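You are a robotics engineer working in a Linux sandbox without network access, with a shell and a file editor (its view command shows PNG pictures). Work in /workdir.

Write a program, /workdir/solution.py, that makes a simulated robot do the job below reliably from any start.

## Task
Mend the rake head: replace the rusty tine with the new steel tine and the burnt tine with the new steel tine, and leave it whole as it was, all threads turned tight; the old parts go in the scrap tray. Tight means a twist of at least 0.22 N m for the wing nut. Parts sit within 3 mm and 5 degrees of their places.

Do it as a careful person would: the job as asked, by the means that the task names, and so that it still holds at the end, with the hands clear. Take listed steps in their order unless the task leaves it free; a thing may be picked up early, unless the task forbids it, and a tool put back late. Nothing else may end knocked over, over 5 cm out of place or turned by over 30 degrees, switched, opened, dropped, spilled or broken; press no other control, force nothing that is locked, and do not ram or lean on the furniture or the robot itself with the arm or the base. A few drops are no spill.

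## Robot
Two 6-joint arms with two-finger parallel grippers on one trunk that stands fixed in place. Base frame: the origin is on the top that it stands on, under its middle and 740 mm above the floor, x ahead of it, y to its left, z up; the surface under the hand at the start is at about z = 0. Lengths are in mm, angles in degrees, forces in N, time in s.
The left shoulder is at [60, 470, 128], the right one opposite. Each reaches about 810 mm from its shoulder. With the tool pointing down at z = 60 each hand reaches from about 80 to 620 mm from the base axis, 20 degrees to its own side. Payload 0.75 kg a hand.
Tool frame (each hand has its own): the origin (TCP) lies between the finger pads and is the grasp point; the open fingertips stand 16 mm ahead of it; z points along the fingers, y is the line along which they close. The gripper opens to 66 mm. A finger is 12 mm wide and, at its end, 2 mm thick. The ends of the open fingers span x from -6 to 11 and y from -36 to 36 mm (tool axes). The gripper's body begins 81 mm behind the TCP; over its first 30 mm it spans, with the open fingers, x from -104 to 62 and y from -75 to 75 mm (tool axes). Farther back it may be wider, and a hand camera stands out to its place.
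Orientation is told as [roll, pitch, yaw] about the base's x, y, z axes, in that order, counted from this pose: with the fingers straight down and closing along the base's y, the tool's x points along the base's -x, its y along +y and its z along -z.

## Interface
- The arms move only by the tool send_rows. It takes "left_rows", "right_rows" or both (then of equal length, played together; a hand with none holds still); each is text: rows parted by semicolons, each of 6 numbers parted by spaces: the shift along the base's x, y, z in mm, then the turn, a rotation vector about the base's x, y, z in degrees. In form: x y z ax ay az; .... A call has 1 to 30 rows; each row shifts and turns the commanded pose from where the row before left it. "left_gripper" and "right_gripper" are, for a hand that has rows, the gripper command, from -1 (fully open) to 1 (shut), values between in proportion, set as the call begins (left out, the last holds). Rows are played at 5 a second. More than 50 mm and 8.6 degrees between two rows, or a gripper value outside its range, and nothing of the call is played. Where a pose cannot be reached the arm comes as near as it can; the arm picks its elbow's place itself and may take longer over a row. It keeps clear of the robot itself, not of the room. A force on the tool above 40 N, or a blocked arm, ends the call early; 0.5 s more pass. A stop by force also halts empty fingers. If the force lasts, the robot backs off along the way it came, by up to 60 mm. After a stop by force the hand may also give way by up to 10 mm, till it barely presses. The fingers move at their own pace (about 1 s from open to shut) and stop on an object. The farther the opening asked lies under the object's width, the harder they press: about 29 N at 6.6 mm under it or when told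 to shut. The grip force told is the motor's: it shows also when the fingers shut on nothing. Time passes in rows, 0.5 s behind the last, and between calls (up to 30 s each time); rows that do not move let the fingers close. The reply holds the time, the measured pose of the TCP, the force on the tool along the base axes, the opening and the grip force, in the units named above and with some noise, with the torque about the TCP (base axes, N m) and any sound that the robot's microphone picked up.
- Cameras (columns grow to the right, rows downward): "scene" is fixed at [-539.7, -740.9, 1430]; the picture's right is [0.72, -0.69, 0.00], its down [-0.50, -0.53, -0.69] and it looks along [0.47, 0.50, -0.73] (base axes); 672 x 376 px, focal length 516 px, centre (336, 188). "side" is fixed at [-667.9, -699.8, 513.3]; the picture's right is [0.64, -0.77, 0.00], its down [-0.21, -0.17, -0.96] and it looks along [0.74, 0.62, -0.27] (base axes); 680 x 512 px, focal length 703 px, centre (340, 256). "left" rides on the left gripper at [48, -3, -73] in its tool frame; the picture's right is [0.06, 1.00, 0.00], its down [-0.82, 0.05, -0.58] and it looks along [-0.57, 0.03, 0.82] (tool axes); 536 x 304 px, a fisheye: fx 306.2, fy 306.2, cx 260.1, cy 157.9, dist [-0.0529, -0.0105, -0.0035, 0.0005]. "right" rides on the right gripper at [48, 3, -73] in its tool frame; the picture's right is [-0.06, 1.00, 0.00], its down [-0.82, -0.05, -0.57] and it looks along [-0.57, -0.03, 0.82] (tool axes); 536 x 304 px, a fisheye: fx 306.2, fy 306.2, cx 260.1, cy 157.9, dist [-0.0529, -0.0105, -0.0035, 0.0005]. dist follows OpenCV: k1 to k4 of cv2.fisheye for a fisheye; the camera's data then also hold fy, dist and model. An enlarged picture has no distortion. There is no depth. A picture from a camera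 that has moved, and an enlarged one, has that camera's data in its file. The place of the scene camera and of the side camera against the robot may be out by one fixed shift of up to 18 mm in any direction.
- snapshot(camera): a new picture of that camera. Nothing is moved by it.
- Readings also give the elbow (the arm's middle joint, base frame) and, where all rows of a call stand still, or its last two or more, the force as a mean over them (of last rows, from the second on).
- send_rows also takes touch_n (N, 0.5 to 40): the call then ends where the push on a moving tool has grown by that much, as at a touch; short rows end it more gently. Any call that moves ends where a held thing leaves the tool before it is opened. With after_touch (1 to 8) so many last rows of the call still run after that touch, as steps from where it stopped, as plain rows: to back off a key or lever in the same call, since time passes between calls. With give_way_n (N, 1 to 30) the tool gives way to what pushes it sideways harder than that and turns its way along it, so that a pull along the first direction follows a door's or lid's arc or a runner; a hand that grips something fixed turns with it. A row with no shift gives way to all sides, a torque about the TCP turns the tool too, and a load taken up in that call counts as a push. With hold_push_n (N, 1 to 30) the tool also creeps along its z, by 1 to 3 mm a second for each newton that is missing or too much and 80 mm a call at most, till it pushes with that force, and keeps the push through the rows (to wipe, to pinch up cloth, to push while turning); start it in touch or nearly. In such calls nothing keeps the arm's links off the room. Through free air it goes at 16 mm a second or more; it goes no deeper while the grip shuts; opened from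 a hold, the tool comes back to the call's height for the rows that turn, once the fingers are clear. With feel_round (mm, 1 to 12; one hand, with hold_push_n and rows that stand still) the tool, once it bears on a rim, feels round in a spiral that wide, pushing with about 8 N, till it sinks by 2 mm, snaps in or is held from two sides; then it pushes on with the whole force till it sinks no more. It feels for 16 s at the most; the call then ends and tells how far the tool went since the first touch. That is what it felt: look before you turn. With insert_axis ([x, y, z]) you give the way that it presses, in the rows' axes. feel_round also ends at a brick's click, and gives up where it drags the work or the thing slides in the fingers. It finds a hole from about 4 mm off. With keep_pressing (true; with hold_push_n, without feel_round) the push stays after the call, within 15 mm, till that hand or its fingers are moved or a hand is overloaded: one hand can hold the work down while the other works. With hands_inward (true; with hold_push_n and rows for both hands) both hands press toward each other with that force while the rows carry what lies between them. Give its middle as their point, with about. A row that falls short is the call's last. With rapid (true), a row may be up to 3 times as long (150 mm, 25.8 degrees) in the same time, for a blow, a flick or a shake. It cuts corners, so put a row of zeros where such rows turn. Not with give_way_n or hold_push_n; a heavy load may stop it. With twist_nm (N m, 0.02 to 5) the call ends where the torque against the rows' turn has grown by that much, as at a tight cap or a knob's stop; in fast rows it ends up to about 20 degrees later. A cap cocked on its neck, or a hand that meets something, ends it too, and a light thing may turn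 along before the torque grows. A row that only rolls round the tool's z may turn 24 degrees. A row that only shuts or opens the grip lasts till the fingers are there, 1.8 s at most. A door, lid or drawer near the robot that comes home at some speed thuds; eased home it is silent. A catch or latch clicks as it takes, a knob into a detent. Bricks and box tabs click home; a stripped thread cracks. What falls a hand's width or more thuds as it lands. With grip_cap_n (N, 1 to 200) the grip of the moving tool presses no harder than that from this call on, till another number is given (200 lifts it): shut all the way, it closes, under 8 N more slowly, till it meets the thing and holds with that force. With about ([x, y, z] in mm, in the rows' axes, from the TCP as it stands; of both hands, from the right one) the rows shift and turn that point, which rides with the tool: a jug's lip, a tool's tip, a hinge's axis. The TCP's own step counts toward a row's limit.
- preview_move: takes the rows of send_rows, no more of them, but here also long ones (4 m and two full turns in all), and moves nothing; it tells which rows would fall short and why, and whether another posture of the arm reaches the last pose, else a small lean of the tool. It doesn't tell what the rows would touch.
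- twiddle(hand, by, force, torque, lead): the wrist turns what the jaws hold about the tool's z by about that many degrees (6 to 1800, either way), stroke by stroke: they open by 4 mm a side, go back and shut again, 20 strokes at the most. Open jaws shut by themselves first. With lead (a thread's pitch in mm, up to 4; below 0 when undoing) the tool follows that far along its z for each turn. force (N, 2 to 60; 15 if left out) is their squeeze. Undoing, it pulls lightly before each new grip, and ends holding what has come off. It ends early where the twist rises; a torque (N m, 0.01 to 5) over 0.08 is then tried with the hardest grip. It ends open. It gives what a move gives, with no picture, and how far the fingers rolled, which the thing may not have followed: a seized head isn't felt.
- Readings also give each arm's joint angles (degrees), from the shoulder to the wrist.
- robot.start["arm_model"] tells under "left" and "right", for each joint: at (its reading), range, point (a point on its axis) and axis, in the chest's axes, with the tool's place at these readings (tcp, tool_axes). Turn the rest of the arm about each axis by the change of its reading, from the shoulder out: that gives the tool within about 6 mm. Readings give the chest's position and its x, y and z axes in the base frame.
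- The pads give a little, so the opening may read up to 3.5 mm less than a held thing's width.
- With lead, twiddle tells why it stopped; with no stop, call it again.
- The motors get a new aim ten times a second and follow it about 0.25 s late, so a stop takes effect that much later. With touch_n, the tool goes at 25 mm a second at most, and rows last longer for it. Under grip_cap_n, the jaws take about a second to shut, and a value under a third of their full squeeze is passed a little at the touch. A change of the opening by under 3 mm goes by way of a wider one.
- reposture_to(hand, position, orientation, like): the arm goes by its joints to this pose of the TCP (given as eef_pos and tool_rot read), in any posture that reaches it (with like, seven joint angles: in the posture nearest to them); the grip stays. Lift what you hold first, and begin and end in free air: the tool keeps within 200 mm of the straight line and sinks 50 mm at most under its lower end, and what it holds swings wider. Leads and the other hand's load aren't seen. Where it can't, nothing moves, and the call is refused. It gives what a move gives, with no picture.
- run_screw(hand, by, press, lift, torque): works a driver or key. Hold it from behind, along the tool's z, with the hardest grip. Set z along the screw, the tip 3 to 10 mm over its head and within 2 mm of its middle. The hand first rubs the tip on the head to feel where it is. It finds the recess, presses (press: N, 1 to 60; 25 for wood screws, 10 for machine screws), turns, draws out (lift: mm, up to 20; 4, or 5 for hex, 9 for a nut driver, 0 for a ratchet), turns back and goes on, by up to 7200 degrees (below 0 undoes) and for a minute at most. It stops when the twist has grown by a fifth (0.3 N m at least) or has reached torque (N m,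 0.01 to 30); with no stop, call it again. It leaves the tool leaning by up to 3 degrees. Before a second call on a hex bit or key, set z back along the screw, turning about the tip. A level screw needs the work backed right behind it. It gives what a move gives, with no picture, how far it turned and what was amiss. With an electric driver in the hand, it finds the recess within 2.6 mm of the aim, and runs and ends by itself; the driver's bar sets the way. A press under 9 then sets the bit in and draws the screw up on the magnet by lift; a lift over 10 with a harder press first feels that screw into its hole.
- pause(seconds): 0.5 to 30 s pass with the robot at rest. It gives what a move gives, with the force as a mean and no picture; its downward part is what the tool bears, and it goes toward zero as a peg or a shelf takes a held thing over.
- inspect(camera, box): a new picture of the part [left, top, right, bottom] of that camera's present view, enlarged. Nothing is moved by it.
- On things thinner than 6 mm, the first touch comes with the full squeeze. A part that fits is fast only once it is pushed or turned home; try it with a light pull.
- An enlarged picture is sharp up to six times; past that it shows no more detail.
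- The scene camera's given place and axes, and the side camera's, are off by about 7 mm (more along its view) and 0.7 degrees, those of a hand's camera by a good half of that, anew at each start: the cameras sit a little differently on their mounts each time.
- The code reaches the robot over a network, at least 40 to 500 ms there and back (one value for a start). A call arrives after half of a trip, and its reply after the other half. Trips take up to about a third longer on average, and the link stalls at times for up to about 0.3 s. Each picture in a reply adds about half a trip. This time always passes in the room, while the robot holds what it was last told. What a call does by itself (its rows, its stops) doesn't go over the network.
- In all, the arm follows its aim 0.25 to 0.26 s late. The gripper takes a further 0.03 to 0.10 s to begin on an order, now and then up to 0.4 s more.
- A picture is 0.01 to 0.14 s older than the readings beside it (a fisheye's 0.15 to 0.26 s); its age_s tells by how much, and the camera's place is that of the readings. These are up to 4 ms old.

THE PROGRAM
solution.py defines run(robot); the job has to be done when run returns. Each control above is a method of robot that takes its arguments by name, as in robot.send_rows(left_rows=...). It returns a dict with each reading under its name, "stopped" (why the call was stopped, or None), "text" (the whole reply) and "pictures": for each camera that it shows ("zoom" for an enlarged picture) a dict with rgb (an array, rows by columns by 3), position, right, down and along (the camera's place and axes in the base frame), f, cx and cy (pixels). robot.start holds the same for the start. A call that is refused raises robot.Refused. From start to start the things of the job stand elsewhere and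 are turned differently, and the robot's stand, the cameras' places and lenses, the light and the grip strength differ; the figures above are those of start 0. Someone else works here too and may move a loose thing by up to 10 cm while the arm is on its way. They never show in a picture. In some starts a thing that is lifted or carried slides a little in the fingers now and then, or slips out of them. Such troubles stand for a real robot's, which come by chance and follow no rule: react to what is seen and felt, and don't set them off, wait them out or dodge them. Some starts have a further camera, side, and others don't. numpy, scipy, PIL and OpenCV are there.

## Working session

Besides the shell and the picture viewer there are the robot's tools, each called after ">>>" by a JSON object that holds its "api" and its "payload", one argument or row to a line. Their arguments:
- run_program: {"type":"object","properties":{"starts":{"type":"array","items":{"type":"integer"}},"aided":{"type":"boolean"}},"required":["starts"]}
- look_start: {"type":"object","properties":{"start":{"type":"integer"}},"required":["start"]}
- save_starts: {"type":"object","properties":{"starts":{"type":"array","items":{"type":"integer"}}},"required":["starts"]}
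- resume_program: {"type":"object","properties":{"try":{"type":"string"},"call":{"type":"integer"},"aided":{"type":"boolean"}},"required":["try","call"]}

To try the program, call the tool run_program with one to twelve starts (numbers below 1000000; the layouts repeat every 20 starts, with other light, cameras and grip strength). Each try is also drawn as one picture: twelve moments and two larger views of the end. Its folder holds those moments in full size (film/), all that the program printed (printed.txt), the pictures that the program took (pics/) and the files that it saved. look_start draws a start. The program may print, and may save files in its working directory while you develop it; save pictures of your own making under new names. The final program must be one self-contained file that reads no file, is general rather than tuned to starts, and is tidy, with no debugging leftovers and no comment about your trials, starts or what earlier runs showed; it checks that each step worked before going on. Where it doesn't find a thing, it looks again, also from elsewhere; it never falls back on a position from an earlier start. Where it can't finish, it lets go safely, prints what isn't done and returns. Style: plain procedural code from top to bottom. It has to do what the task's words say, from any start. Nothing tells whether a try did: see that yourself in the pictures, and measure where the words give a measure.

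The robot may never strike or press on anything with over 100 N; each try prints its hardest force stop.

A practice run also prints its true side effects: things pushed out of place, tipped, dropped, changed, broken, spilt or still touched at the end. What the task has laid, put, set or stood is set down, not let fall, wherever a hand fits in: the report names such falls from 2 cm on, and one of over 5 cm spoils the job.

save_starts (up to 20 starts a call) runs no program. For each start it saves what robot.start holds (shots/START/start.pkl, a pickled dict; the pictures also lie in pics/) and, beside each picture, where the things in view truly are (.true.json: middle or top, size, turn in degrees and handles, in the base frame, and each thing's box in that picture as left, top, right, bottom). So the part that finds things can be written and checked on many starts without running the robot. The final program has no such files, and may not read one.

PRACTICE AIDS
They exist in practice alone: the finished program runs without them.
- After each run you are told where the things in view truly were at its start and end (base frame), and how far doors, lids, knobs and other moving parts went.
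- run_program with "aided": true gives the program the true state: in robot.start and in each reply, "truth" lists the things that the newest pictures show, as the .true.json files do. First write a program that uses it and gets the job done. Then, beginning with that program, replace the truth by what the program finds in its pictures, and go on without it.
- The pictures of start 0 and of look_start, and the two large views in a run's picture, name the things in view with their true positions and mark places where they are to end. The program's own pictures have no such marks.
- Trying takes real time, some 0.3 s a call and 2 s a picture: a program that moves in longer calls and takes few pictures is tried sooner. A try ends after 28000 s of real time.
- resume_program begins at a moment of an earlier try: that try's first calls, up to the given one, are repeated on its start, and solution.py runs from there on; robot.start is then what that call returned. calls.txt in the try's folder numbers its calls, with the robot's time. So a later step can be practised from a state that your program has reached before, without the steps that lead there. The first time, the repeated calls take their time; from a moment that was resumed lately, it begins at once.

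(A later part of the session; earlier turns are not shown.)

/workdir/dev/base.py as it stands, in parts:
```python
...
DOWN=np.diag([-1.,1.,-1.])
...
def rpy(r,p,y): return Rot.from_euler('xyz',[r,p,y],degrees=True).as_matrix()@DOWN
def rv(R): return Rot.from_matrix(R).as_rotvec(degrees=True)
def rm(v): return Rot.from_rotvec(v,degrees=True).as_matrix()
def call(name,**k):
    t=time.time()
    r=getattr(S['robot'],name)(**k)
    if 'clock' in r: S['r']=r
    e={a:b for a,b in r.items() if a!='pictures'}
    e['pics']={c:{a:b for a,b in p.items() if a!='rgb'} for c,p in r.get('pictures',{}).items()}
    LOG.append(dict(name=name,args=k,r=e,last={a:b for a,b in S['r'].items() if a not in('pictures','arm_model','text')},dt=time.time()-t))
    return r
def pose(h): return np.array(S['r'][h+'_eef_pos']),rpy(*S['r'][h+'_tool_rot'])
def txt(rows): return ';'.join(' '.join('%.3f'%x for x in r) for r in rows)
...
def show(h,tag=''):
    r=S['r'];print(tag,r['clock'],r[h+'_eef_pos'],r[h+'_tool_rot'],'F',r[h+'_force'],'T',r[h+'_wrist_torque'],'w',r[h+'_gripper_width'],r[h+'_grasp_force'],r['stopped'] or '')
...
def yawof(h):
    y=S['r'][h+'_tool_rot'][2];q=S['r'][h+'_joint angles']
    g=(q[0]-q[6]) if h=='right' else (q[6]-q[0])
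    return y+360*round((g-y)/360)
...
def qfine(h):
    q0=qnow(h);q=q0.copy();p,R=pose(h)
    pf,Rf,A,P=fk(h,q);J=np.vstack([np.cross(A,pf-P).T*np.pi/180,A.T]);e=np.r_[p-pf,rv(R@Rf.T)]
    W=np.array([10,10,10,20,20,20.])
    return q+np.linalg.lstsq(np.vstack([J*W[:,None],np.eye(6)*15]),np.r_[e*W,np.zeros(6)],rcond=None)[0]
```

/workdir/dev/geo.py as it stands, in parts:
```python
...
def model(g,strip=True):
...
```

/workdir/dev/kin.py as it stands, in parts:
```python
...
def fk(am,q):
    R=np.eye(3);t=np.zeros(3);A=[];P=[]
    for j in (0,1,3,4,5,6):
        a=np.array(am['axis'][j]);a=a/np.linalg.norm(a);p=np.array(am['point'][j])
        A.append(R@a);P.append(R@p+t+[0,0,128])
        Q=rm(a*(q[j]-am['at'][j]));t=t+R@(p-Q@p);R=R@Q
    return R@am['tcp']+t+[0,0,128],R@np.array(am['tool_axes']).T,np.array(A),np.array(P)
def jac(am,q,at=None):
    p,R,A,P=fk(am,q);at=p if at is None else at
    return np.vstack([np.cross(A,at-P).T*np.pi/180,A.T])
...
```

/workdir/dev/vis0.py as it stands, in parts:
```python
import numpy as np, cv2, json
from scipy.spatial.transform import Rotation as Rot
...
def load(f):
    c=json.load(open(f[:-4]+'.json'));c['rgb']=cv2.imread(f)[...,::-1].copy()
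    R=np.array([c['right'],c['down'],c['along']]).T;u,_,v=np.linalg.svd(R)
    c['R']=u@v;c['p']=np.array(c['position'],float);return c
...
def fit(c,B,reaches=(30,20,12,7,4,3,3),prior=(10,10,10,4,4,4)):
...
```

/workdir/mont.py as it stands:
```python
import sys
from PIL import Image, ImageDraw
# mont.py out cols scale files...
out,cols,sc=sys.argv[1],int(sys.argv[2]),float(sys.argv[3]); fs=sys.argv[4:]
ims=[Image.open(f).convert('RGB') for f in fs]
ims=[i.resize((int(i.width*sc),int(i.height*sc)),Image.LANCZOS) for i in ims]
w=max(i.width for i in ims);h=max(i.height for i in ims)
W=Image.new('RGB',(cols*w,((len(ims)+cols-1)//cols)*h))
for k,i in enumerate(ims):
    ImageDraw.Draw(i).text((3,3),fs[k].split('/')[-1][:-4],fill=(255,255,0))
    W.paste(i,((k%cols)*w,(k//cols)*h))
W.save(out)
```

```bash
cd /workdir; python3 -c "
import pickle,numpy as np,glob
np.set_printoptions(suppress=True,linewidth=200,precision=2,floatmode='fixed',sign=' ')
O=[pickle.load(open(f,'rb')) for f in sorted(glob.glob('runs/005*/hyst.pkl'))]
for i,(tag,t,d) in enumerate(O[0]):
    print('%-7s'%tag,'%5.2f'%d['right'][0][2],d['right'][0]-d['right'][1],(d['left'][0]-d['left'][1])[:3],(lambda x:(x[0]-x[1])[:3])(O[1][i][2]['right']),(lambda x:(x[0]-x[1])[:3])(O[2][i][2]['left']))
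"
```

```text
big     -4.00 [ 0.18 -1.60 -0.32  0.17 -0.11  0.26] [ 0.57 -1.02 -0.67] [ 0.48 -0.25 -0.38] [ 0.60 -0.23 -0.89]
pause   -4.00 [ 0.17 -1.56 -0.26  0.20 -0.12  0.27] [ 0.55 -0.92 -0.63] [ 0.47 -0.19 -0.30] [ 0.64 -0.18 -0.81]
pause   -4.00 [ 0.18 -1.51 -0.19  0.17 -0.14  0.33] [ 0.52 -0.93 -0.53] [ 0.47 -0.15 -0.28] [ 0.60 -0.18 -0.73]
pause   -4.00 [ 0.15 -1.51 -0.07  0.17 -0.19  0.30] [ 0.51 -0.85 -0.49] [ 0.44 -0.10 -0.24] [ 0.57 -0.14 -0.68]
s       -3.75 [ 0.02 -1.22  0.17  0.07 -0.23  0.19] [ 0.38 -0.63 -0.18] [ 0.32  0.25 -0.16] [ 0.49  0.13 -0.45]
s       -3.50 [-0.13 -0.95  0.00 -0.08  0.15 -0.01] [ 0.28 -0.34 -0.05] [ 0.17  0.46 -0.07] [ 0.37  0.39 -0.21]
s       -3.25 [-0.26 -0.67 -0.30  0.07  0.32  0.02] [ 0.13 -0.09  0.07] [ 0.07  0.71  0.18] [ 0.22  0.63  0.05]
s       -3.00 [-0.07 -0.45 -0.14 -0.13  0.13 -0.12] [-0.01  0.15 -0.16] [-0.04  0.95  0.18] [ 0.14  0.91  0.06]
s       -2.75 [-0.20 -0.16 -0.39 -0.06  0.35 -0.11] [-0.12 -0.07 -0.01] [-0.17  1.21 -0.47] [ 0.05  1.15 -0.29]
s       -2.50 [-0.17  0.06 -0.13 -0.07 -0.01 -0.04] [-0.25  0.05  0.07] [-0.10  1.44 -0.68] [ 0.09  1.01 -0.00]
s       -2.25 [-0.22  0.14 -0.02 -0.14  0.03 -0.07] [-0.16 -0.14  0.23] [-0.19  1.35 -0.45] [ 0.17  1.27 -0.37]
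s       -2.00 [-0.01  0.36 -0.47 -0.22  0.42  0.04] [-0.09  0.08 -0.15] [-0.23  1.39 -0.33] [ 0.34  1.21 -0.22]
s       -1.75 [-0.14  0.29 -0.28  0.12  0.22 -0.09] [-0.10  0.08 -0.02] [-0.12  1.60 -0.78] [ 0.23  1.06 -0.02]
s       -1.50 [-0.12  0.44 -0.54 -0.06  0.41 -0.06] [-0.15  0.13 -0.08] [-0.19  1.54 -0.57] [ 0.11  1.28 -0.34]
s       -1.75 [ 0.00 -0.16 -0.61  0.08 -0.07  0.06] [ 0.00 -0.15 -0.46] [-0.02  1.17 -0.76] [ 0.27  1.07 -0.65]
s       -2.00 [ 0.14 -0.41 -0.59  0.11 -0.23  0.17] [ 0.12 -0.42 -0.61] [ 0.07  0.90 -0.82] [ 0.42  0.74 -0.86]
s       -2.25 [ 0.26 -0.64 -0.51  0.22 -0.30  0.30] [ 0.24 -0.62 -0.75] [ 0.20  0.67 -0.72] [ 0.49  0.47 -0.93]
s       -2.50 [ 0.35 -0.90 -0.50  0.03  0.14  0.42] [ 0.34 -0.88 -0.75] [ 0.33  0.45 -0.26] [ 0.64  0.21 -0.80]
s       -2.75 [ 0.41 -1.14 -0.18  0.16 -0.35  0.32] [ 0.48 -1.10 -0.84] [ 0.45  0.18 -0.33] [ 0.71 -0.01 -0.95]
s       -3.00 [ 0.48 -1.35 -0.27  0.03 -0.24  0.16] [ 0.57 -0.99 -0.76] [ 0.36 -0.06 -0.51] [ 0.77 -0.20 -0.78]
s       -3.25 [ 0.40 -1.32 -0.27  0.06  0.12  0.14] [ 0.57 -1.11 -0.79] [ 0.40 -0.21 -0.19] [ 0.66 -0.34 -0.58]
s       -3.50 [ 0.35 -1.52 -0.33  0.17 -0.34  0.31] [ 0.54 -1.21 -0.60] [ 0.40 -0.38 -0.28] [ 0.78  0.04 -0.73]
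s       -3.75 [ 0.34 -1.28 -0.55  0.18 -0.04  0.22] [ 0.45 -1.14 -0.69] [ 0.41 -0.48 -0.10] [ 0.84 -0.20 -0.65]
s       -4.00 [ 0.42 -1.50 -0.54  0.10 -0.29  0.17] [ 0.33 -1.00 -0.80] [ 0.44 -0.33 -0.02] [ 0.95 -0.25 -0.68]
big      0.00 [ 0.03  0.22 -0.18 -0.19  0.11  0.01] [-0.39 -0.21  0.00] [-0.01  1.88 -0.88] [ 0.13  1.34 -0.40]
pause    0.00 [ 0.05  0.22 -0.26 -0.20  0.17  0.02] [-0.27 -0.18 -0.24] [-0.00  1.83 -1.09] [ 0.27  1.05 -0.41]
pause    0.00 [ 0.06  0.20 -0.33 -0.22  0.16  0.03] [-0.25 -0.20 -0.28] [-0.01  1.80 -1.12] [ 0.28  1.06 -0.46]
m       -1.50 [ 0.23 -1.28 -0.75  0.18 -0.07  0.20] [ 0.49 -0.73 -1.22] [ 0.52  0.35 -0.73] [ 0.99 -0.09 -1.01]
m        0.00 [-0.03  0.21 -0.25 -0.20  0.27  0.07] [-0.13  0.53 -0.51] [-0.20  1.72 -0.66] [ 0.12  1.08 -0.02]
m       -1.20 [ 0.40 -1.00 -1.26  0.02  0.26  0.40] [ 0.36 -0.69 -1.34] [ 0.36  0.42 -1.29] [ 0.77 -0.13 -0.96]
m        0.00 [-0.07  0.23 -0.44 -0.03  0.29  0.13] [-0.19  0.29 -0.35] [-0.23  1.63 -0.59] [ 0.28  1.11 -0.12]
m       -2.00 [ 0.30 -0.71 -2.47  0.27  1.06  0.28] [ 0.41 -0.78 -1.41] [ 0.38 -0.27 -0.75] [ 1.11 -0.07 -1.04]
m        0.00 [-0.04  0.60 -0.94 -0.02  0.59  0.09] [-0.35  0.29 -0.40] [-0.41  1.72 -0.61] [ 0.10  1.60 -0.34]
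slow    -3.60 [ 0.22 -1.35 -0.80  0.39  0.08  0.10] [ 0.62 -1.12 -0.93] [ 0.25 -0.39 -0.26] [ 0.95 -0.11 -0.97]
slow     0.00 [-0.15  0.09 -0.33 -0.03  0.11 -0.02] [-0.22 -0.13 -0.07] [-0.17  1.40 -0.16] [ 0.09  1.29 -0.19]
big     -3.00 [ 0.39 -1.79 -0.32  0.18 -0.12  0.30] [ 0.52 -1.20 -1.10] [ 0.55 -0.30 -0.21] [ 0.55  0.09 -1.28]
dither  -3.00 [ 0.11 -0.75 -0.20  0.10  0.03  0.01] [ 0.27 -0.40 -0.79] [ 0.09  0.49  0.02] [ 0.43  0.66 -0.62]
big     -0.00 [-0.09  0.48 -0.72 -0.10  0.47 -0.19] [-0.14  0.39 -0.32] [ 0.10  1.54  0.13] [ 0.13  0.88  0.41]
dither2  0.00 [ 0.02 -0.80 -0.10  0.18  0.10  0.08] [ 0.32 -0.50 -0.43] [ 0.38  0.83 -0.83] [ 0.31  0.63 -0.60]
big      3.00 [ 0.19  0.28 -0.00 -0.32  0.02 -0.14] [-0.20  0.39 -0.70] [ 0.28  1.94 -0.87] [ 0.19  1.55 -0.31]
dither   3.00 [ 0.07 -0.50 -0.38  0.02  0.23  0.15] [ 0.01 -0.29 -0.92] [ 0.29  1.21 -1.29] [ 0.40  0.96 -0.96]
big     -0.00 [ 0.27 -1.13 -1.54  0.21  0.60  0.26] [ 0.41 -1.08 -1.06] [ 0.34  0.52 -1.66] [ 0.75 -0.20 -0.53]
dither2  0.00 [ 0.23 -0.44 -0.50 -0.11  0.22  0.05] [ 0.19 -0.76 -0.15] [ 0.08  0.92 -0.47] [ 0.58  0.41 -0.30]
```

```bash
cd /workdir/dev && cat > cal.py <<'E'
from kin import *
from scipy.optimize import least_squares
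np.set_printoptions(suppress=True,linewidth=200,precision=2,floatmode='fixed',sign=' ')
def pics(d):
    L=pickle.load(open(d+'/log.pkl','rb'));fs=[f for f in sorted(glob.glob(d+'/pics/*.png')) if '000_' not in f]
    E=[e for e in L if e['r']['pics']];assert len(E)==len(fs),(len(E),len(fs))
    return [(f,e['args'].get('camera'),e['last']) for f,e in zip(fs,E)]
if __name__=='__main__':
  B=model(G)
  for st,ds in((0,['003','004']),(1,['004'])):
    am=pickle.load(open(f'../shots/{st}/start.pkl','rb'))['arm_model']
    for h in('right','left'):
        D=[]
        for d in ds:
            for f,cam,r in pics(f'../runs/{d}_start{st}'):
                if cam!=h or 'zoom' in f or r[h+'_gripper_width']<60 or r[h+'_eef_pos'][1]>400: continue
                c=load(f);c['p']-=[310,100,0];c2,M=fit(c,B,(30,20,12,7,4,3,3))
                if np.median(np.abs(M['r']))>.4: continue
                D.append((c,c2,M,r,f))
        def pred(x,c,r):
            q=r[h+'_joint angles'];p,R,A,P=fk(am[h],q);cp=c['p']+[310,100,0]
            J=jac(am[h],q,cp);dq=x[:6].copy()
            lev=np.cross(A,p-R[:,2]*100-P)[:,2]/500
            dq[1]+=x[12]*lev[1];dq[2]+=x[13]*lev[2];dq[4]+=x[14]*lev[4]
            d=J@dq;d[:3]+=R@x[6:9];d[3:]+=R@x[9:12];return d
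        def res(x):
            o=[x/np.array([1,1,1,2,2,4,3,3,3,.3,.3,.3,.5,.5,.5])]
            for c,c2,M,r,f in D: o.append((pred(x,c,r)-M['x'])/np.hypot(M['sd']*.5,[.3,.3,.3,.05,.05,.05]))
            return np.concatenate(o)
        x=least_squares(res,np.zeros(15)).x;print(st,h,x)
        for c,c2,M,r,f in D: print(f[8:11],f[-13:-10],np.array(r[h+'_tool_rot']).round(),M['x'],M['x']-pred(x,c,r))
E
python3 cal.py
```

```text
0 right [ 0.79 -1.87  2.17  0.30 -3.14  1.31  3.00  0.94 -2.54 -0.01  0.29  0.03 -0.83  0.58  0.30]
003 002 [ 0.00 -0.00 -0.00] [-8.23  5.45  1.47  2.34 -0.82 -0.65] [ 0.29 -0.64  0.08  0.13 -0.14 -0.14]
003 061 [-0.00  0.00 -0.00] [-8.04  4.91  0.98  2.34 -0.82 -0.60] [ 0.52 -1.15 -0.36  0.15 -0.12 -0.07]
003 064 [ 0.00 -0.00 45.00] [-9.13  2.57 -0.72  2.10 -1.08 -0.48] [-0.57 -1.11 -0.98  0.12 -0.31  0.04]
003 068 [-0.00 -0.00 90.00] [-7.21  0.05 -1.90  2.28 -1.00 -0.48] [-0.34 -1.88 -2.12  0.39 -0.02  0.03]
003 071 [  0.00  -0.00 135.00] [-4.03  0.52  2.41  1.85 -1.06 -0.39] [ 0.37 -1.25  1.16 -0.11  0.13  0.13]
003 075 [  -2.00   -2.00 -126.00] [-2.08 -0.59  3.39  1.68 -1.00 -0.30] [ 0.36 -7.23 -0.36 -0.67  0.18  0.31]
003 079 [  -2.00   -2.00 -126.00] [-1.79 -1.23  3.59  1.50 -0.92 -0.17] [ 0.66 -7.88 -0.16 -0.85  0.27  0.44]
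003 085 [  -1.00   -2.00 -126.00] [-2.69  0.95  1.44  1.20 -1.22 -0.53] [-0.14 -5.67 -2.28 -1.17 -0.05  0.05]
003 088 [  -1.00   -2.00 -125.00] [-3.53  0.12  2.08  2.10 -1.45 -0.52] [-0.93 -6.52 -1.65 -0.28 -0.29  0.05]
003 093 [  -1.00   -2.00 -125.00] [-3.57  4.52  2.80  2.48 -1.36 -0.55] [-0.91 -2.12 -0.96  0.09 -0.22 -0.00]
004 002 [-0.00 -0.00  0.00] [-6.44  4.68  1.37  2.64  0.18 -0.38] [ 2.28 -1.70 -0.99  0.34  0.47  0.05]
004 004 [ -0.00 -10.00   0.00] [-8.89  5.98  2.66  2.49  0.56 -0.18] [ 1.07  2.99  1.53 -0.16  0.54 -0.14]
004 007 [  1.00 -35.00  -0.00] [-14.19   5.57   1.39   2.12   1.74   1.04] [-1.86  4.53  1.69 -0.51  0.50 -0.32]
004 010 [  0.00 -55.00  -0.00] [-13.56   1.41  -6.67   1.83   1.54   1.82] [-0.69  1.36 -3.77 -0.15 -0.48 -0.28]
004 015 [  2.00   1.00  90.00] [-6.89  1.15 -1.15  1.93 -1.14 -0.61] [-0.04  0.04 -1.11  0.11  0.00 -0.00]
004 019 [ 0.00 -0.00 90.00] [-6.03 -0.35  0.18  1.59 -1.72 -0.57] [-0.11 -0.39  1.23 -0.03  0.09  0.03]
004 021 [-2.00  0.00  0.00] [-7.58  4.05  0.91  1.78 -1.73 -0.49] [-0.45 -0.50  1.97 -0.14 -0.16 -0.00]
0 left [-1.49  1.09 -0.52  1.98  2.26  3.41  3.55  1.30 -2.40 -0.32 -0.09 -0.03  0.87  0.01  0.01]
004 /02 [ 0.00  0.00 -0.00] [ 1.23  3.88  5.47  1.04  2.55  4.19] [ 0.38 -0.87  0.60  0.10 -0.07 -0.14]
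004 /02 [ -2.00   0.00 -90.00] [ 0.04  7.62  3.62  1.05  2.45  4.87] [-0.62 -2.15  0.35  0.69 -0.04  0.06]
004 /02 [  0.00  -0.00 -90.00] [-1.33  8.73  1.18 -0.26  2.72  5.14] [ 0.67  0.86 -1.05 -0.11  0.03  0.04]
1 right [-0.45  0.78 -0.59 -0.12  1.34 -4.19 -1.38  2.82 -3.93 -0.16  0.34 -0.03  0.55 -0.32 -0.17]
004 002 [-1.00  0.00  0.00] [ 5.97 -1.57  5.11 -1.41  1.09  3.57] [ 1.63  1.89  0.97 -0.45  0.36 -0.14]
004 004 [  0.00 -10.00  -0.00] [-1.27 -3.34  3.64 -1.65 -0.41  3.67] [-5.05 -0.77 -0.27  0.17 -0.88  0.16]
004 007 [  1.00 -35.00   0.00] [ 3.42 -1.63  6.04 -2.92  0.38  2.47] [ 0.35  0.44  2.26  0.35  0.50  0.08]
004 010 [  0.00 -55.00  -0.00] [ 2.20 -1.85  2.64 -3.36 -0.69  1.48] [ 0.01 -0.17 -1.16  0.57 -0.32  0.26]
004 015 [  2.00   1.00  90.00] [ 3.14 -2.91  3.36 -1.08  0.99  3.86] [ 0.25 -0.91 -1.41  0.18  0.19  0.06]
004 018 [  0.00   0.00  90.00] [ 2.39 -1.11  3.31 -1.32  1.22  3.89] [ 0.75  0.30 -1.18 -0.03  0.09  0.11]
004 021 [-2.00  0.00  0.00] [ 1.18 -1.20  4.26 -1.28  1.10  3.64] [-1.37  1.50 -0.23 -0.51 -0.35 -0.07]
1 left [ 0.23  1.16 -0.31 -1.52  0.36 -6.16  0.43 -1.01 -3.81 -0.32 -0.20  0.04  0.64 -0.02  0.00]
004 /02 [ 0.00  0.00 -0.00] [ 1.45  0.92  1.05  1.90 -1.03 -5.95] [ 0.07 -2.50  1.05  0.24  0.00  0.04]
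004 /02 [  0.00  -1.00 -90.00] [ 7.30  1.26  0.99  1.46 -0.73 -6.60] [ 0.14  0.08 -1.55 -0.05  0.01 -0.03]
```

```bash
cd /workdir/dev && sed -e '/^def load/,/c\[.R.\]=u@v/d' -e '/^def overlay/,$d' -e 's/^import numpy as np, cv2, json//' vis0.py > v.py && sed -n '/^def model/,/return B/p' geo.py >> v.py && cat > lib1.py <<'E'
G=np.array([45,250,12,34.6,197.4,235.3,99.6,154,25,20,20,80,108.])
BAND=np.array([.3,.8,.3,.15,.22,.15])
U={'left':np.zeros(6),'right':np.zeros(6)}
ERR={h:dict(dp=np.zeros(3),dR=np.eye(3),mount=np.zeros(3),n=0) for h in U}
ORG=np.array([310.,100,0])
def jac(h,q):
    p,R,A,P=fk(h,q);return np.vstack([np.cross(A,p-P).T*np.pi/180,A.T])
def ik(h,p,R,q):
    for i in range(30):
        p0,R0,_,_=fk(h,q);d=np.linalg.solve(jac(h,q),np.r_[p-p0,rv(R@R0.T)]);q=q+d*min(1,15/(np.abs(d).max()+1e-9))
        if np.abs(d).max()<1e-3: break
    return q
def play(h,qs,**k):
    "qs: commanded joint path starting at the present command"
    q0=qfine(h);F=[fk(h,q)[:2] for q in qs]
    rows=[list(b[0]-a[0])+list(rv(b[1]@a[1].T)) for a,b in zip(F,F[1:])]
    for i in range(0,len(rows),30):
        r=call('send_rows',**{h+'_rows':txt(rows[i:i+30])},**k)
        if r['stopped']: print('STOP',r['stopped']);break
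    U[h]=np.clip(U[h]+(qs[-1]-qs[0])-(qfine(h)-q0),-BAND,BAND)
    return r
def true(h):
    p,R=pose(h);return p+ERR[h]['dp']-ORG,ERR[h]['dR']@R
def move(h,p,e,mm=30,still=1,**k):
    p0,R0=true(h);e0=Rot.from_matrix(R0@DOWN).as_euler('xyz',degrees=True);e0[2]+=360*round((yawof(h)-e0[2])/360);e=np.array(e,float);p=np.array(p,float)
    n=int(max(1,np.ceil(np.linalg.norm(p-p0)/mm),np.ceil(np.abs(e-e0).sum()/7.5)))
    q=qfine(h);u=U[h].copy();qs=[q+u]
    for i in range(1,n+1):
        f=i/n;q2=ik(h,p0+(p-p0)*f-ERR[h]['dp']+ORG,ERR[h]['dR'].T@rpy(*(e0+(e-e0)*f)),q)
        u=np.where(np.abs(q2-q)>.05,np.sign(q2-q)*BAND*.8,u);q=q2;qs.append(q+u)
    return play(h,qs+[qs[-1]]*still,**k)
def settle(h,p,e,tol=.4,n=7):
    p=np.array(p,float)
    for i in range(n):
        p0,R0=true(h);d=p-p0;w=rv(rpy(*e)@R0.T)
        print('   settle',d.round(1),w.round(1))
        if np.hypot(*d[:2])<tol and abs(d[2])<1 and np.hypot(*w[:2])<1.2 and abs(w[2])<1: return True
        if np.hypot(*d[:2])>4 or np.hypot(*w[:2])>1.2: move(h,p,e);continue
        q=qfine(h);J=jac(h,q);act=[3,4,5]+([1] if abs(d[2])>.8 else [])
        rows=[0,1,5]+([2] if abs(d[2])>.8 else [])
        dq=np.zeros(6);dq[act]=np.linalg.solve(J[np.ix_(rows,act)],np.r_[d,w][rows])
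        u=np.where(np.abs(dq)>.03,np.sign(dq)*BAND*.7,U[h]*.5)
        u=np.where((np.abs(dq)>.03)&(U[h]*np.sign(dq)>np.abs(u)),U[h],u)
        play(h,[q+U[h],q+dq+u,q+dq+u])
def camera(h,pic):
    R=np.array([pic['right'],pic['down'],pic['along']]).T;u,_,v=np.linalg.svd(R);p,Rt=pose(h);E=ERR[h]
    return dict(pic,R=E['dR']@u@v,p=p+E['dp']-ORG+E['dR']@(pic['position']-p+Rt@E['mount']))
def look(h,B):
    c=camera(h,call('snapshot',camera=h)['pictures'][h]);E=ERR[h]
    c2,M=fit(c,B,*(((30,20,12,7,4,3),(10,10,10,4,4,4)) if E['n']==0 else((10,6,4,3),(3,3,3,.7,.7,.7))))
    p,R=true(h);Q=c2['R']@c['R'].T;p2=c2['p']+Q@(p-c['p']);E['dp']=E['dp']+p2-p;E['dR']=Q@E['dR'];E['n']+=1
    print('look',(p2-p).round(2),rv(Q).round(2),len(M['r']),np.median(np.abs(M['r'])).round(2),'true',p2.round(1))
    return c2
def grip(h,w,**k):
    return call('send_rows',**{h+'_rows':'0 0 0 0 0 0',h+'_gripper':float(np.clip(1-w/33,-1,1))},**k)
E
cat > e4.py <<'E'
def main(robot):
    h='right';B=model(G);ERR[h]['mount']=np.array([3,.9,-2.5])
    move(h,[100,-250,200],[0,0,0])
    for w in(66,44,22,10):
        grip(h,w);show(h);x=w*1.5+30;call('inspect',camera=h,box=[int(260-x),60,int(260+x),190])
    grip(h,56)
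    move(h,[0,-160,200],[0,0,0]);look(h,B)
    move(h,[0,-160,180],[0,0,0]);look(h,B)
    settle(h,[0,-160,180],[0,0,0]);look(h,B)
    move(h,[0,-160,155],[0,0,0],mm=6);settle(h,[0,-160,153],[0,0,0]);look(h,B)
    call('inspect',camera=h,box=[180,60,340,220])
    grip(h,0);show(h,'shut');look(h,B)
    call('inspect',camera=h,box=[180,60,340,220])
    for i in range(3):
        call('send_rows',right_rows=txt([[0,0,0,0,0,5]]*4));show(h,'turn')
    look(h,B)
    r=call('twiddle',hand=h,by=-360,force=20,lead=-1.25);show(h,'tw');print(r['text'][:50],[(k,v) for k,v in r.items() if not k.startswith(('left','right','chest','pic','text','clock'))])
    look(h,B)
    call('inspect',camera='side',box=[380,200,460,300])
E
cat base.py v.py lib1.py e4.py > ../solution.py
```

```text
(no output)
```

>>> {"api": "run_program", "payload": {
  "starts": [0]
}}

```text
start 0: the program ran to its end; ended at 110 s after 42 calls; force stops 0; side effects: none; picture: runs/006_start0/film.png
truly, at the start (base frame, mm): steel tine middle [310.0, 280.0, 72.0], turned -90.0 degrees; steel tine middle [310.0, 240.0, 72.0], turned -90.0 degrees; steel tine middle [310.0, 200.0, 72.0], turned -90.0 degrees; steel tine middle [310.0, 160.0, 72.0], turned -90.0 degrees; steel tine middle [310.0, 120.0, 72.0], turned -90.0 degrees; steel tine middle [286.0, 474.0, 79.0], turned -90.0 degrees; steel tine middle [310.0, 40.0, 72.0], turned -90.0 degrees; steel tine middle [286.0, 418.0, 79.0], turned -90.0 degrees; steel tine middle [310.0, -40.0, 72.0], turned -90.0 degrees; steel tine middle [310.0, -80.0, 72.0], turned -90.0 degrees; keeper strip middle [310.0, 100.0, 127.0], turned -90.0 degrees; wing nut middle [310.0, 260.0, 144.0], turned -90.0 degrees; wing nut middle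 [310.0, 100.0, 144.0], turned -90.0 degrees; wing nut middle [310.0, -60.0, 144.0], turned -90.0 degrees; rusty tine middle [310.0, 80.0, 72.0], turned -90.0 degrees; burnt tine middle [310.0, 0.0, 72.0], turned -90.0 degrees
truly, at the end (base frame, mm): steel tine middle [310.0, 281.0, 72.0], turned -90.0 degrees; steel tine middle [310.0, 241.0, 72.0], turned -90.0 degrees; steel tine middle [310.0, 201.0, 72.0], turned -90.0 degrees; steel tine middle [310.0, 161.0, 72.0], turned -90.0 degrees; steel tine middle [310.0, 121.0, 72.0], turned -90.0 degrees; steel tine middle [286.0, 474.0, 79.0], turned -90.0 degrees; steel tine middle [310.0, 41.0, 72.0], turned -90.0 degrees; steel tine middle [286.0, 418.0, 79.0], turned -90.0 degrees; steel tine middle [309.0, -39.0, 72.0], turned -90.0 degrees; steel tine middle [309.0, -79.0, 72.0], turned -90.0 degrees; keeper strip middle [310.0, 101.0, 127.0], turned -90.0 degrees; wing nut middle [310.0, 261.0, 144.0], turned -90.0 degrees; wing nut middle [310.0, 101.0, 144.0], turned -90.0 degrees; wing nut middle [309.0, -59.0, 145.0], turned 119.0 degrees; rusty tine middle [310.0, 81.0, 72.0], turned -90.0 degrees; burnt tine middle [310.0, 1.0, 72.0], turned -90.0 degrees
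 3.4 [410.1, -151.4, 196.2] [0.1, 0.5, -0.2] F [-3.0, -3.0, -0.5] T [0.01, -0.05, 0.02] w 66.0 0.0 
 5.2 [410.2, -151.2, 195.9] [0.2, 0.5, -0.2] F [0.9, 0.3, 2.5] T [-0.07, 0.05, 0.0] w 43.9 0.0 
 7.2 [410.1, -151.4, 194.9] [0.2, 0.5, -0.2] F [2.1, 1.8, 2.3] T [-0.06, -0.05, -0.01] w 22.1 0.1 
 8.9 [410.0, -151.5, 194.7] [0.2, 0.5, -0.2] F [0.8, 0.5, 1.7] T [0.0, -0.07, 0.0] w 9.9 0.1 
look [-3.95  6.32 -1.24] [ 2.46 -0.77 -0.57] 219 0.15 true [  -5.5 -155.1  197.3]
look [ 0.02  0.1  -0.42] [-0.06 -0.06 -0.05] 228 0.12 true [   0.8 -160.   183.4]
   settle [-0.8 -0.  -3.4] [-0.6  0.6  0. ]
   settle [-0.8 -0.1  0.4] [-0.1  0.3  0. ]
   settle [0.2 0.8 0.7] [0.1 0.  0. ]
   settle [0.3 0.5 0.8] [ 0.  -0.1 -0. ]
   settle [-0.9 -1.2  1. ] [-0.4  0.2  0. ]
   settle [0.3 1.1 1. ] [ 0.1 -0.2 -0. ]
   settle [0.1 0.8 0.7] [ 0.  -0.1 -0. ]
look [-0.15 -0.08  0.13] [-0.   -0.06 -0.02] 226 0.15 true [   0.2 -159.6  179.9]
   settle [ 0.6 -1.5 -4. ] [-0.7  0.2 -0.1]
   settle [-0.6 -0.6  0.3] [ 0.   0.2 -0.1]
   settle [1.1 0.7 0.5] [ 0.3 -0.3  0.1]
   settle [0.2 0.6 0.6] [ 0.3 -0.1  0.1]
   settle [-0.1 -0.5  0.7] [0.  0.  0.1]
   settle [0.2 0.7 1. ] [ 0.3  0.  -0.1]
   settle [-0.   0.3  1. ] [ 0.2  0.  -0.1]
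look [ 0.09 -0.47 -0.18] [0.21 0.01 0.01] 147 0.16 true [ 1.000e-01 -1.607e+02  1.520e+02]
shut 39.6 [314.9, -66.8, 153.4] [-2.4, 0.8, 0.6] F [3.8, 5.5, 0.8] T [-0.37, -0.07, 0.01] w 38.0 28.9 
look [ 0.25 -0.94 -0.7 ] [ 0.13 -0.03  0.03] 183 0.17 true [   1.2 -161.9  151. ]
turn 42.6 [314.9, -66.8, 153.5] [-1.9, 1.6, 20.0] F [4.1, 5.8, 0.4] T [0.05, 0.14, -0.15] w 38.0 29.2 
turn 44.2 [314.8, -66.8, 153.5] [-1.2, 1.9, 39.9] F [6.1, 10.1, 2.3] T [-0.1, 0.11, -0.13] w 38.0 28.7 
turn 45.9 [314.8, -66.7, 153.5] [-0.4, 2.1, 60.0] F [7.1, 9.6, 2.1] T [0.03, 0.29, -0.11] w 38.0 28.6 
look [-0.62  0.82  0.64] [-0.57 -0.14 -0.  ] 167 0.1 true [   0.4 -160.9  151.7]
tw 109.1 [312.2, -68.2, 139.7] [1.2, -1.4, -124.8] F [2.0, 3.2, 0.8] T [-0.06, 0.06, 0.08] w 66.0 0.0 
clock: 109.1
left_eef_pos: [287.2, 207.2, 298.1]
l [('stopped', None), ('fingers rolled', -151.0), ('strokes', 5)]
look [1.03 0.06 0.87] [0.11 0.04 0.11] 47 0.16 true [  -1.1 -162.4  138.8]
```

```bash
cd /workdir; d=$(ls -d runs/* | tail -1); head -c 2500 $d/printed.txt;  python3 mont.py pics/m.png 4 0.9 $d/pics/*zoom.png $(ls $d/pics/*right.png | tail -1)
```

```text
 3.4 [410.1, -151.4, 196.2] [0.1, 0.5, -0.2] F [-3.0, -3.0, -0.5] T [0.01, -0.05, 0.02] w 66.0 0.0 
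 5.2 [410.2, -151.2, 195.9] [0.2, 0.5, -0.2] F [0.9, 0.3, 2.5] T [-0.07, 0.05, 0.0] w 43.9 0.0 
 7.2 [410.1, -151.4, 194.9] [0.2, 0.5, -0.2] F [2.1, 1.8, 2.3] T [-0.06, -0.05, -0.01] w 22.1 0.1 
 8.9 [410.0, -151.5, 194.7] [0.2, 0.5, -0.2] F [0.8, 0.5, 1.7] T [0.0, -0.07, 0.0] w 9.9 0.1 
look [-3.95  6.32 -1.24] [ 2.46 -0.77 -0.57] 219 0.15 true [  -5.5 -155.1  197.3]
look [ 0.02  0.1  -0.42] [-0.06 -0.06 -0.05] 228 0.12 true [   0.8 -160.   183.4]
   settle [-0.8 -0.  -3.4] [-0.6  0.6  0. ]
   settle [-0.8 -0.1  0.4] [-0.1  0.3  0. ]
   settle [0.2 0.8 0.7] [0.1 0.  0. ]
   settle [0.3 0.5 0.8] [ 0.  -0.1 -0. ]
   settle [-0.9 -1.2  1. ] [-0.4  0.2  0. ]
   settle [0.3 1.1 1. ] [ 0.1 -0.2 -0. ]
   settle [0.1 0.8 0.7] [ 0.  -0.1 -0. ]
look [-0.15 -0.08  0.13] [-0.   -0.06 -0.02] 226 0.15 true [   0.2 -159.6  179.9]
   settle [ 0.6 -1.5 -4. ] [-0.7  0.2 -0.1]
   settle [-0.6 -0.6  0.3] [ 0.   0.2 -0.1]
   settle [1.1 0.7 0.5] [ 0.3 -0.3  0.1]
   settle [0.2 0.6 0.6] [ 0.3 -0.1  0.1]
   settle [-0.1 -0.5  0.7] [0.  0.  0.1]
   settle [0.2 0.7 1. ] [ 0.3  0.  -0.1]
   settle [-0.   0.3  1. ] [ 0.2  0.  -0.1]
look [ 0.09 -0.47 -0.18] [0.21 0.01 0.01] 147 0.16 true [ 1.000e-01 -1.607e+02  1.520e+02]
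shut 39.6 [314.9, -66.8, 153.4] [-2.4, 0.8, 0.6] F [3.8, 5.5, 0.8] T [-0.37, -0.07, 0.01] w 38.0 28.9 
look [ 0.25 -0.94 -0.7 ] [ 0.13 -0.03  0.03] 183 0.17 true [   1.2 -161.9  151. ]
turn 42.6 [314.9, -66.8, 153.5] [-1.9, 1.6, 20.0] F [4.1, 5.8, 0.4] T [0.05, 0.14, -0.15] w 38.0 29.2 
turn 44.2 [314.8, -66.8, 153.5] [-1.2, 1.9, 39.9] F [6.1, 10.1, 2.3] T [-0.1, 0.11, -0.13] w 38.0 28.7 
turn 45.9 [314.8, -66.7, 153.5] [-0.4, 2.1, 60.0] F [7.1, 9.6, 2.1] T [0.03, 0.29, -0.11] w 38.0 28.6 
look [-0.62  0.82  0.64] [-0.57 -0.14 -0.  ] 167 0.1 true [   0.4 -160.9  151.7]
tw 109.1 [312.2, -68.2, 139.7] [1.2, -1.4, -124.8] F [2.0, 3.2, 0.8] T [-0.06, 0.06, 0.08] w 66.0 0.0 
clock: 109.1
left_eef_pos: [287.2, 207.2, 298.1]
l [('stopped', None), ('fingers rolled', -151.0), ('strokes', 5)]
look [1.03 0.06 0.87] [0.11 0.04 0.11] 47 0.16 true [  -1.1 -162.4  138.8]
```

View /workdir/pics/m.png

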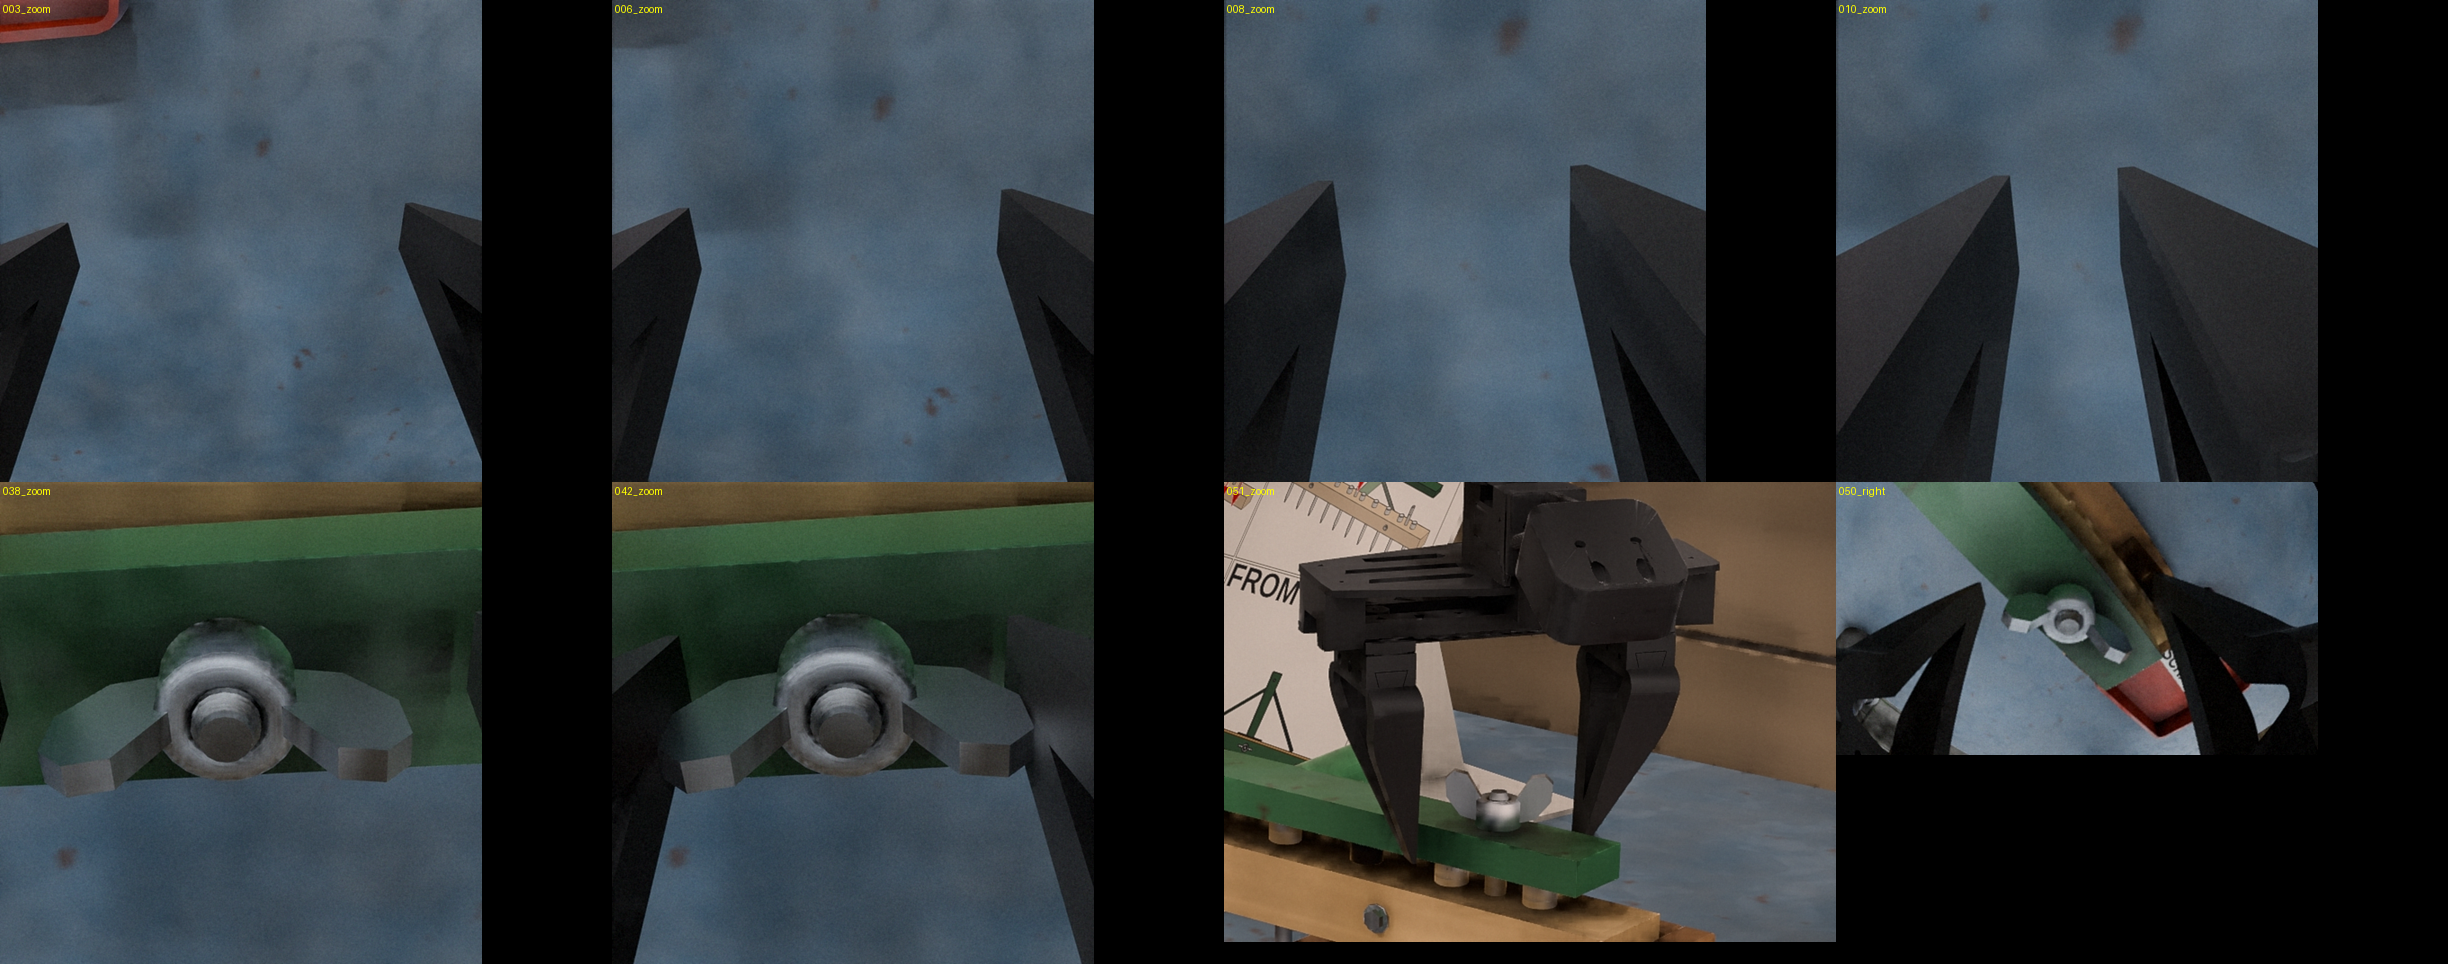

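```bash
cd /workdir && cat runs/006_start0/calls.txt | sed -n 30,42p | tr '\n' ';'; python3 -c "
import pickle
print([(e['name'],round(e['dt'],1)) for e in pickle.load(open('runs/006_start0/log.pkl','rb'))][-12:])"
cd dev; cat > e5.py <<'E'
def roll(h,deg,wait=0,dz=0,per=23,**k):
    q=qfine(h)+U[h];n=int(np.ceil(abs(deg)/per));z=pose(h)[1][:,2]
    rows=[[0]*6]*wait+[[0,0,dz/n]+list(-z*deg/n)]*n
    return call('send_rows',**{h+'_rows':txt(rows)},**k)
def main(robot):
    import os;print(os.getcwd(),os.path.exists('/workdir/dev/e5.py'))
    h='right';B=model(G);ERR[h]['mount']=np.array([3,.9,-2.5]);ERR[h]['dp']=np.array([-3.7,4.9,-2.4]);ERR[h]['dR']=rm([2.6,-.9,-.6]);ERR[h]['n']=1
    for i in range(14):
        roll(h,180,wait=3,right_gripper=1);show(h,'turn %d'%i)
        if i%2==1: call('inspect',camera='side',box=[385,235,445,285])
        roll(h,-180,wait=2,dz=.6,right_gripper=-.6);show(h,'back')
E
cat base.py v.py lib1.py e5.py > ../solution.py
```

```text
30 36.8 s send_rows;31 37.1 s snapshot;32 38.0 s inspect;33 39.6 s send_rows;34 40.0 s snapshot;35 40.7 s inspect;36 42.6 s send_rows;37 44.2 s send_rows;38 45.9 s send_rows;39 46.2 s snapshot;40 109.1 s twiddle;41 109.4 s snapshot;42 110.1 s inspect;[('snapshot', 2.2), ('inspect', 2.7), ('send_rows', 3.6), ('snapshot', 3.9), ('inspect', 3.9), ('send_rows', 8.0), ('send_rows', 6.3), ('send_rows', 6.4), ('snapshot', 3.7), ('twiddle', 135.0), ('snapshot', 3.7), ('inspect', 1.9)]
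```

>>> {"api": "resume_program", "payload": {
  "try": "006_start0",
  "call": 32
}}

```text
start 0: the program ran to its end; ended at 125 s after 35 calls; force stops 1, the hardest at 48 N; side effects: rake nut is still touched; picture: runs/007_start0/film.png
truly, at the start (base frame, mm): steel tine middle [310.0, 280.0, 72.0], turned -90.0 degrees; steel tine middle [310.0, 240.0, 72.0], turned -90.0 degrees; steel tine middle [310.0, 200.0, 72.0], turned -90.0 degrees; steel tine middle [310.0, 160.0, 72.0], turned -90.0 degrees; steel tine middle [310.0, 120.0, 72.0], turned -90.0 degrees; steel tine middle [286.0, 474.0, 79.0], turned -90.0 degrees; steel tine middle [310.0, 40.0, 72.0], turned -90.0 degrees; steel tine middle [286.0, 418.0, 79.0], turned -90.0 degrees; steel tine middle [310.0, -40.0, 72.0], turned -90.0 degrees; steel tine middle [310.0, -80.0, 72.0], turned -90.0 degrees; keeper strip middle [310.0, 100.0, 127.0], turned -90.0 degrees; wing nut middle [310.0, 260.0, 144.0], turned -90.0 degrees; wing nut middle [310.0, 100.0, 144.0], turned -90.0 degrees; wing nut middle [310.0, -60.0, 144.0], turned -90.0 degrees; rusty tine middle [310.0, 80.0, 72.0], turned -90.0 degrees; burnt tine middle [310.0, 0.0, 72.0], turned -90.0 degrees
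truly, at the end (base frame, mm): steel tine middle [311.0, 281.0, 72.0], turned -90.0 degrees; steel tine middle [311.0, 241.0, 72.0], turned -90.0 degrees; steel tine middle [311.0, 201.0, 72.0], turned -90.0 degrees; steel tine middle [311.0, 161.0, 72.0], turned -90.0 degrees; steel tine middle [311.0, 121.0, 72.0], turned -90.0 degrees; steel tine middle [286.0, 474.0, 79.0], turned -90.0 degrees; steel tine middle [311.0, 41.0, 72.0], turned -90.0 degrees; steel tine middle [286.0, 418.0, 79.0], turned -90.0 degrees; steel tine middle [311.0, -39.0, 72.0], turned -90.0 degrees; steel tine middle [311.0, -79.0, 72.0], turned -90.0 degrees; keeper strip middle [311.0, 101.0, 127.0], turned -90.0 degrees; wing nut middle [311.0, 261.0, 144.0], turned -90.0 degrees; wing nut middle [311.0, 101.0, 144.0], turned -90.0 degrees; wing nut middle [311.0, -59.0, 147.0], turned -80.0 degrees; rusty tine middle [311.0, 81.0, 72.0], turned -90.0 degrees; burnt tine middle [311.0, 1.0, 72.0], turned -90.0 degrees
1 [301.9, -59.0, 158.0] [-19.1, 11.6, 1.0] F [5.1, 15.9, 5.4] T [-0.09, 0.17, 0.2] w 52.1 0.1 
turn 4 70.4 [320.1, -71.8, 162.7] [19.7, 13.4, 112.9] F [8.0, 8.5, 7.8] T [-0.07, -0.33, -0.09] w 5.9 29.0 
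back 73.2 [313.6, -69.8, 162.4] [-17.1, 17.6, 12.5] F [1.4, 1.4, 2.7] T [0.0, 0.02, 0.09] w 52.1 0.1 
turn 5 76.5 [307.3, -70.9, 161.0] [20.6, 16.0, 109.6] F [6.4, 10.4, 5.3] T [-0.04, 0.03, 0.05] w 0.0 21.4 stopped in row 9 (right hand): the held thing left the tool; the commanded pose is now the measured one
back 84.1 [306.6, -72.4, 164.7] [-6.8, 24.5, 41.8] F [1.7, -0.4, 1.7] T [0.16, 0.01, 0.02] w 52.1 0.0 
turn 6 87.8 [307.0, -77.2, 162.7] [15.7, -22.1, -160.0] F [6.9, 9.3, 10.5] T [-0.07, 0.06, -0.08] w 0.0 22.7 
back 91.0 [286.6, -78.2, 171.1] [29.1, 5.6, 140.1] F [-14.8, -15.4, 10.6] T [-0.53, 0.29, -0.18] w 48.8 0.2 
turn 7 93.5 [302.2, -76.3, 158.6] [24.7, -12.3, 170.7] F [1.8, 3.0, 2.9] T [-0.09, -0.03, -0.07] w 0.0 22.9 
back 95.8 [300.8, -94.8, 168.4] [27.6, -13.5, 169.3] F [8.7, 12.8, 7.2] T [0.08, 0.02, 0.02] w 42.6 0.1 stopped in row 1 (right hand): the force on the tool passed its limit at 48 N (the readings are from after the stop); the commanded pose is now the measured one
turn 8 98.1 [300.8, -95.1, 167.3] [27.6, -13.5, 169.3] F [4.9, 9.4, 3.8] T [-0.13, 0.03, 0.01] w 0.0 23.5 
back 100.3 [300.6, -98.9, 169.7] [28.6, -13.8, 168.9] F [4.2, 3.4, 8.1] T [0.04, 0.03, 0.04] w 50.8 0.1 
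turn 9 102.6 [301.1, -95.9, 168.1] [27.6, -13.6, 169.2] F [3.1, 4.0, 1.4] T [-0.08, 0.08, 0.01] w 0.0 20.6 
back 105.2 [300.8, -99.2, 170.1] [28.5, -13.8, 168.8] F [2.6, 1.8, 7.0] T [0.1, 0.0, -0.02] w 51.5 0.1 
turn 10 107.5 [301.1, -96.2, 168.7] [27.5, -13.5, 169.2] F [2.2, 2.4, 1.2] T [-0.09, 0.08, -0.02] w 0.0 23.2 
back 109.9 [300.8, -98.9, 170.4] [28.3, -13.7, 168.9] F [1.4, 1.1, 5.6] T [0.07, 0.01, -0.02] w 51.5 0.1 
turn 11 112.2 [301.0, -96.5, 169.1] [27.5, -13.5, 169.2] F [0.8, 1.4, 1.1] T [-0.06, 0.06, -0.03] w 0.0 21.8 
back 114.8 [301.0, -99.0, 170.5] [28.2, -13.7, 168.9] F [1.0, -0.4, 5.3] T [0.12, 0.01, 0.01] w 51.8 0.1 
turn 12 117.2 [301.2, -96.5, 169.1] [27.5, -13.5, 169.1] F [0.0, 0.3, 1.0] T [-0.06, 0.0, 0.0] w 0.0 15.4 
back 119.3 [301.1, -98.9, 170.5] [28.1, -13.6, 168.9] F [0.5, -1.6, 4.4] T [0.13, -0.05, 0.01] w 52.1 0.1 
turn 13 121.5 [301.2, -96.8, 169.7] [27.5, -13.5, 169.1] F [0.6, -0.6, -0.1] T [-0.05, 0.05, -0.01] w 0.0 22.4 
back 124.3 [301.0, -98.5, 170.5] [28.0, -13.6, 168.9] F [0.3, -1.4, 4.3] T [0.08, -0.05, 0.01] w 51.2 0.1
```

```bash
cd /workdir; d=$(ls -d runs/* | tail -1); echo $d; python3 -c "
import pickle
print([round(e['dt'],1) for e in pickle.load(open('$d/log.pkl','rb'))])"; python3 mont.py pics/m.png 4 0.6 $(ls $d/pics/*zoom.png | tail -7)
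```

```text
runs/007_start0
[11.4, 7.1, 9.3, 3.1, 8.7, 12.6, 6.1, 10.2, 2.7, 7.7, 10.4, 5.2, 8.6, 2.6, 19.7, 6.2, 8.0, 5.0, 1.4, 4.2, 4.2, 5.0, 4.0, 1.4, 4.0, 4.3, 3.7, 4.4, 2.0, 4.4, 4.3, 4.3, 4.8, 1.5, 4.4]
```

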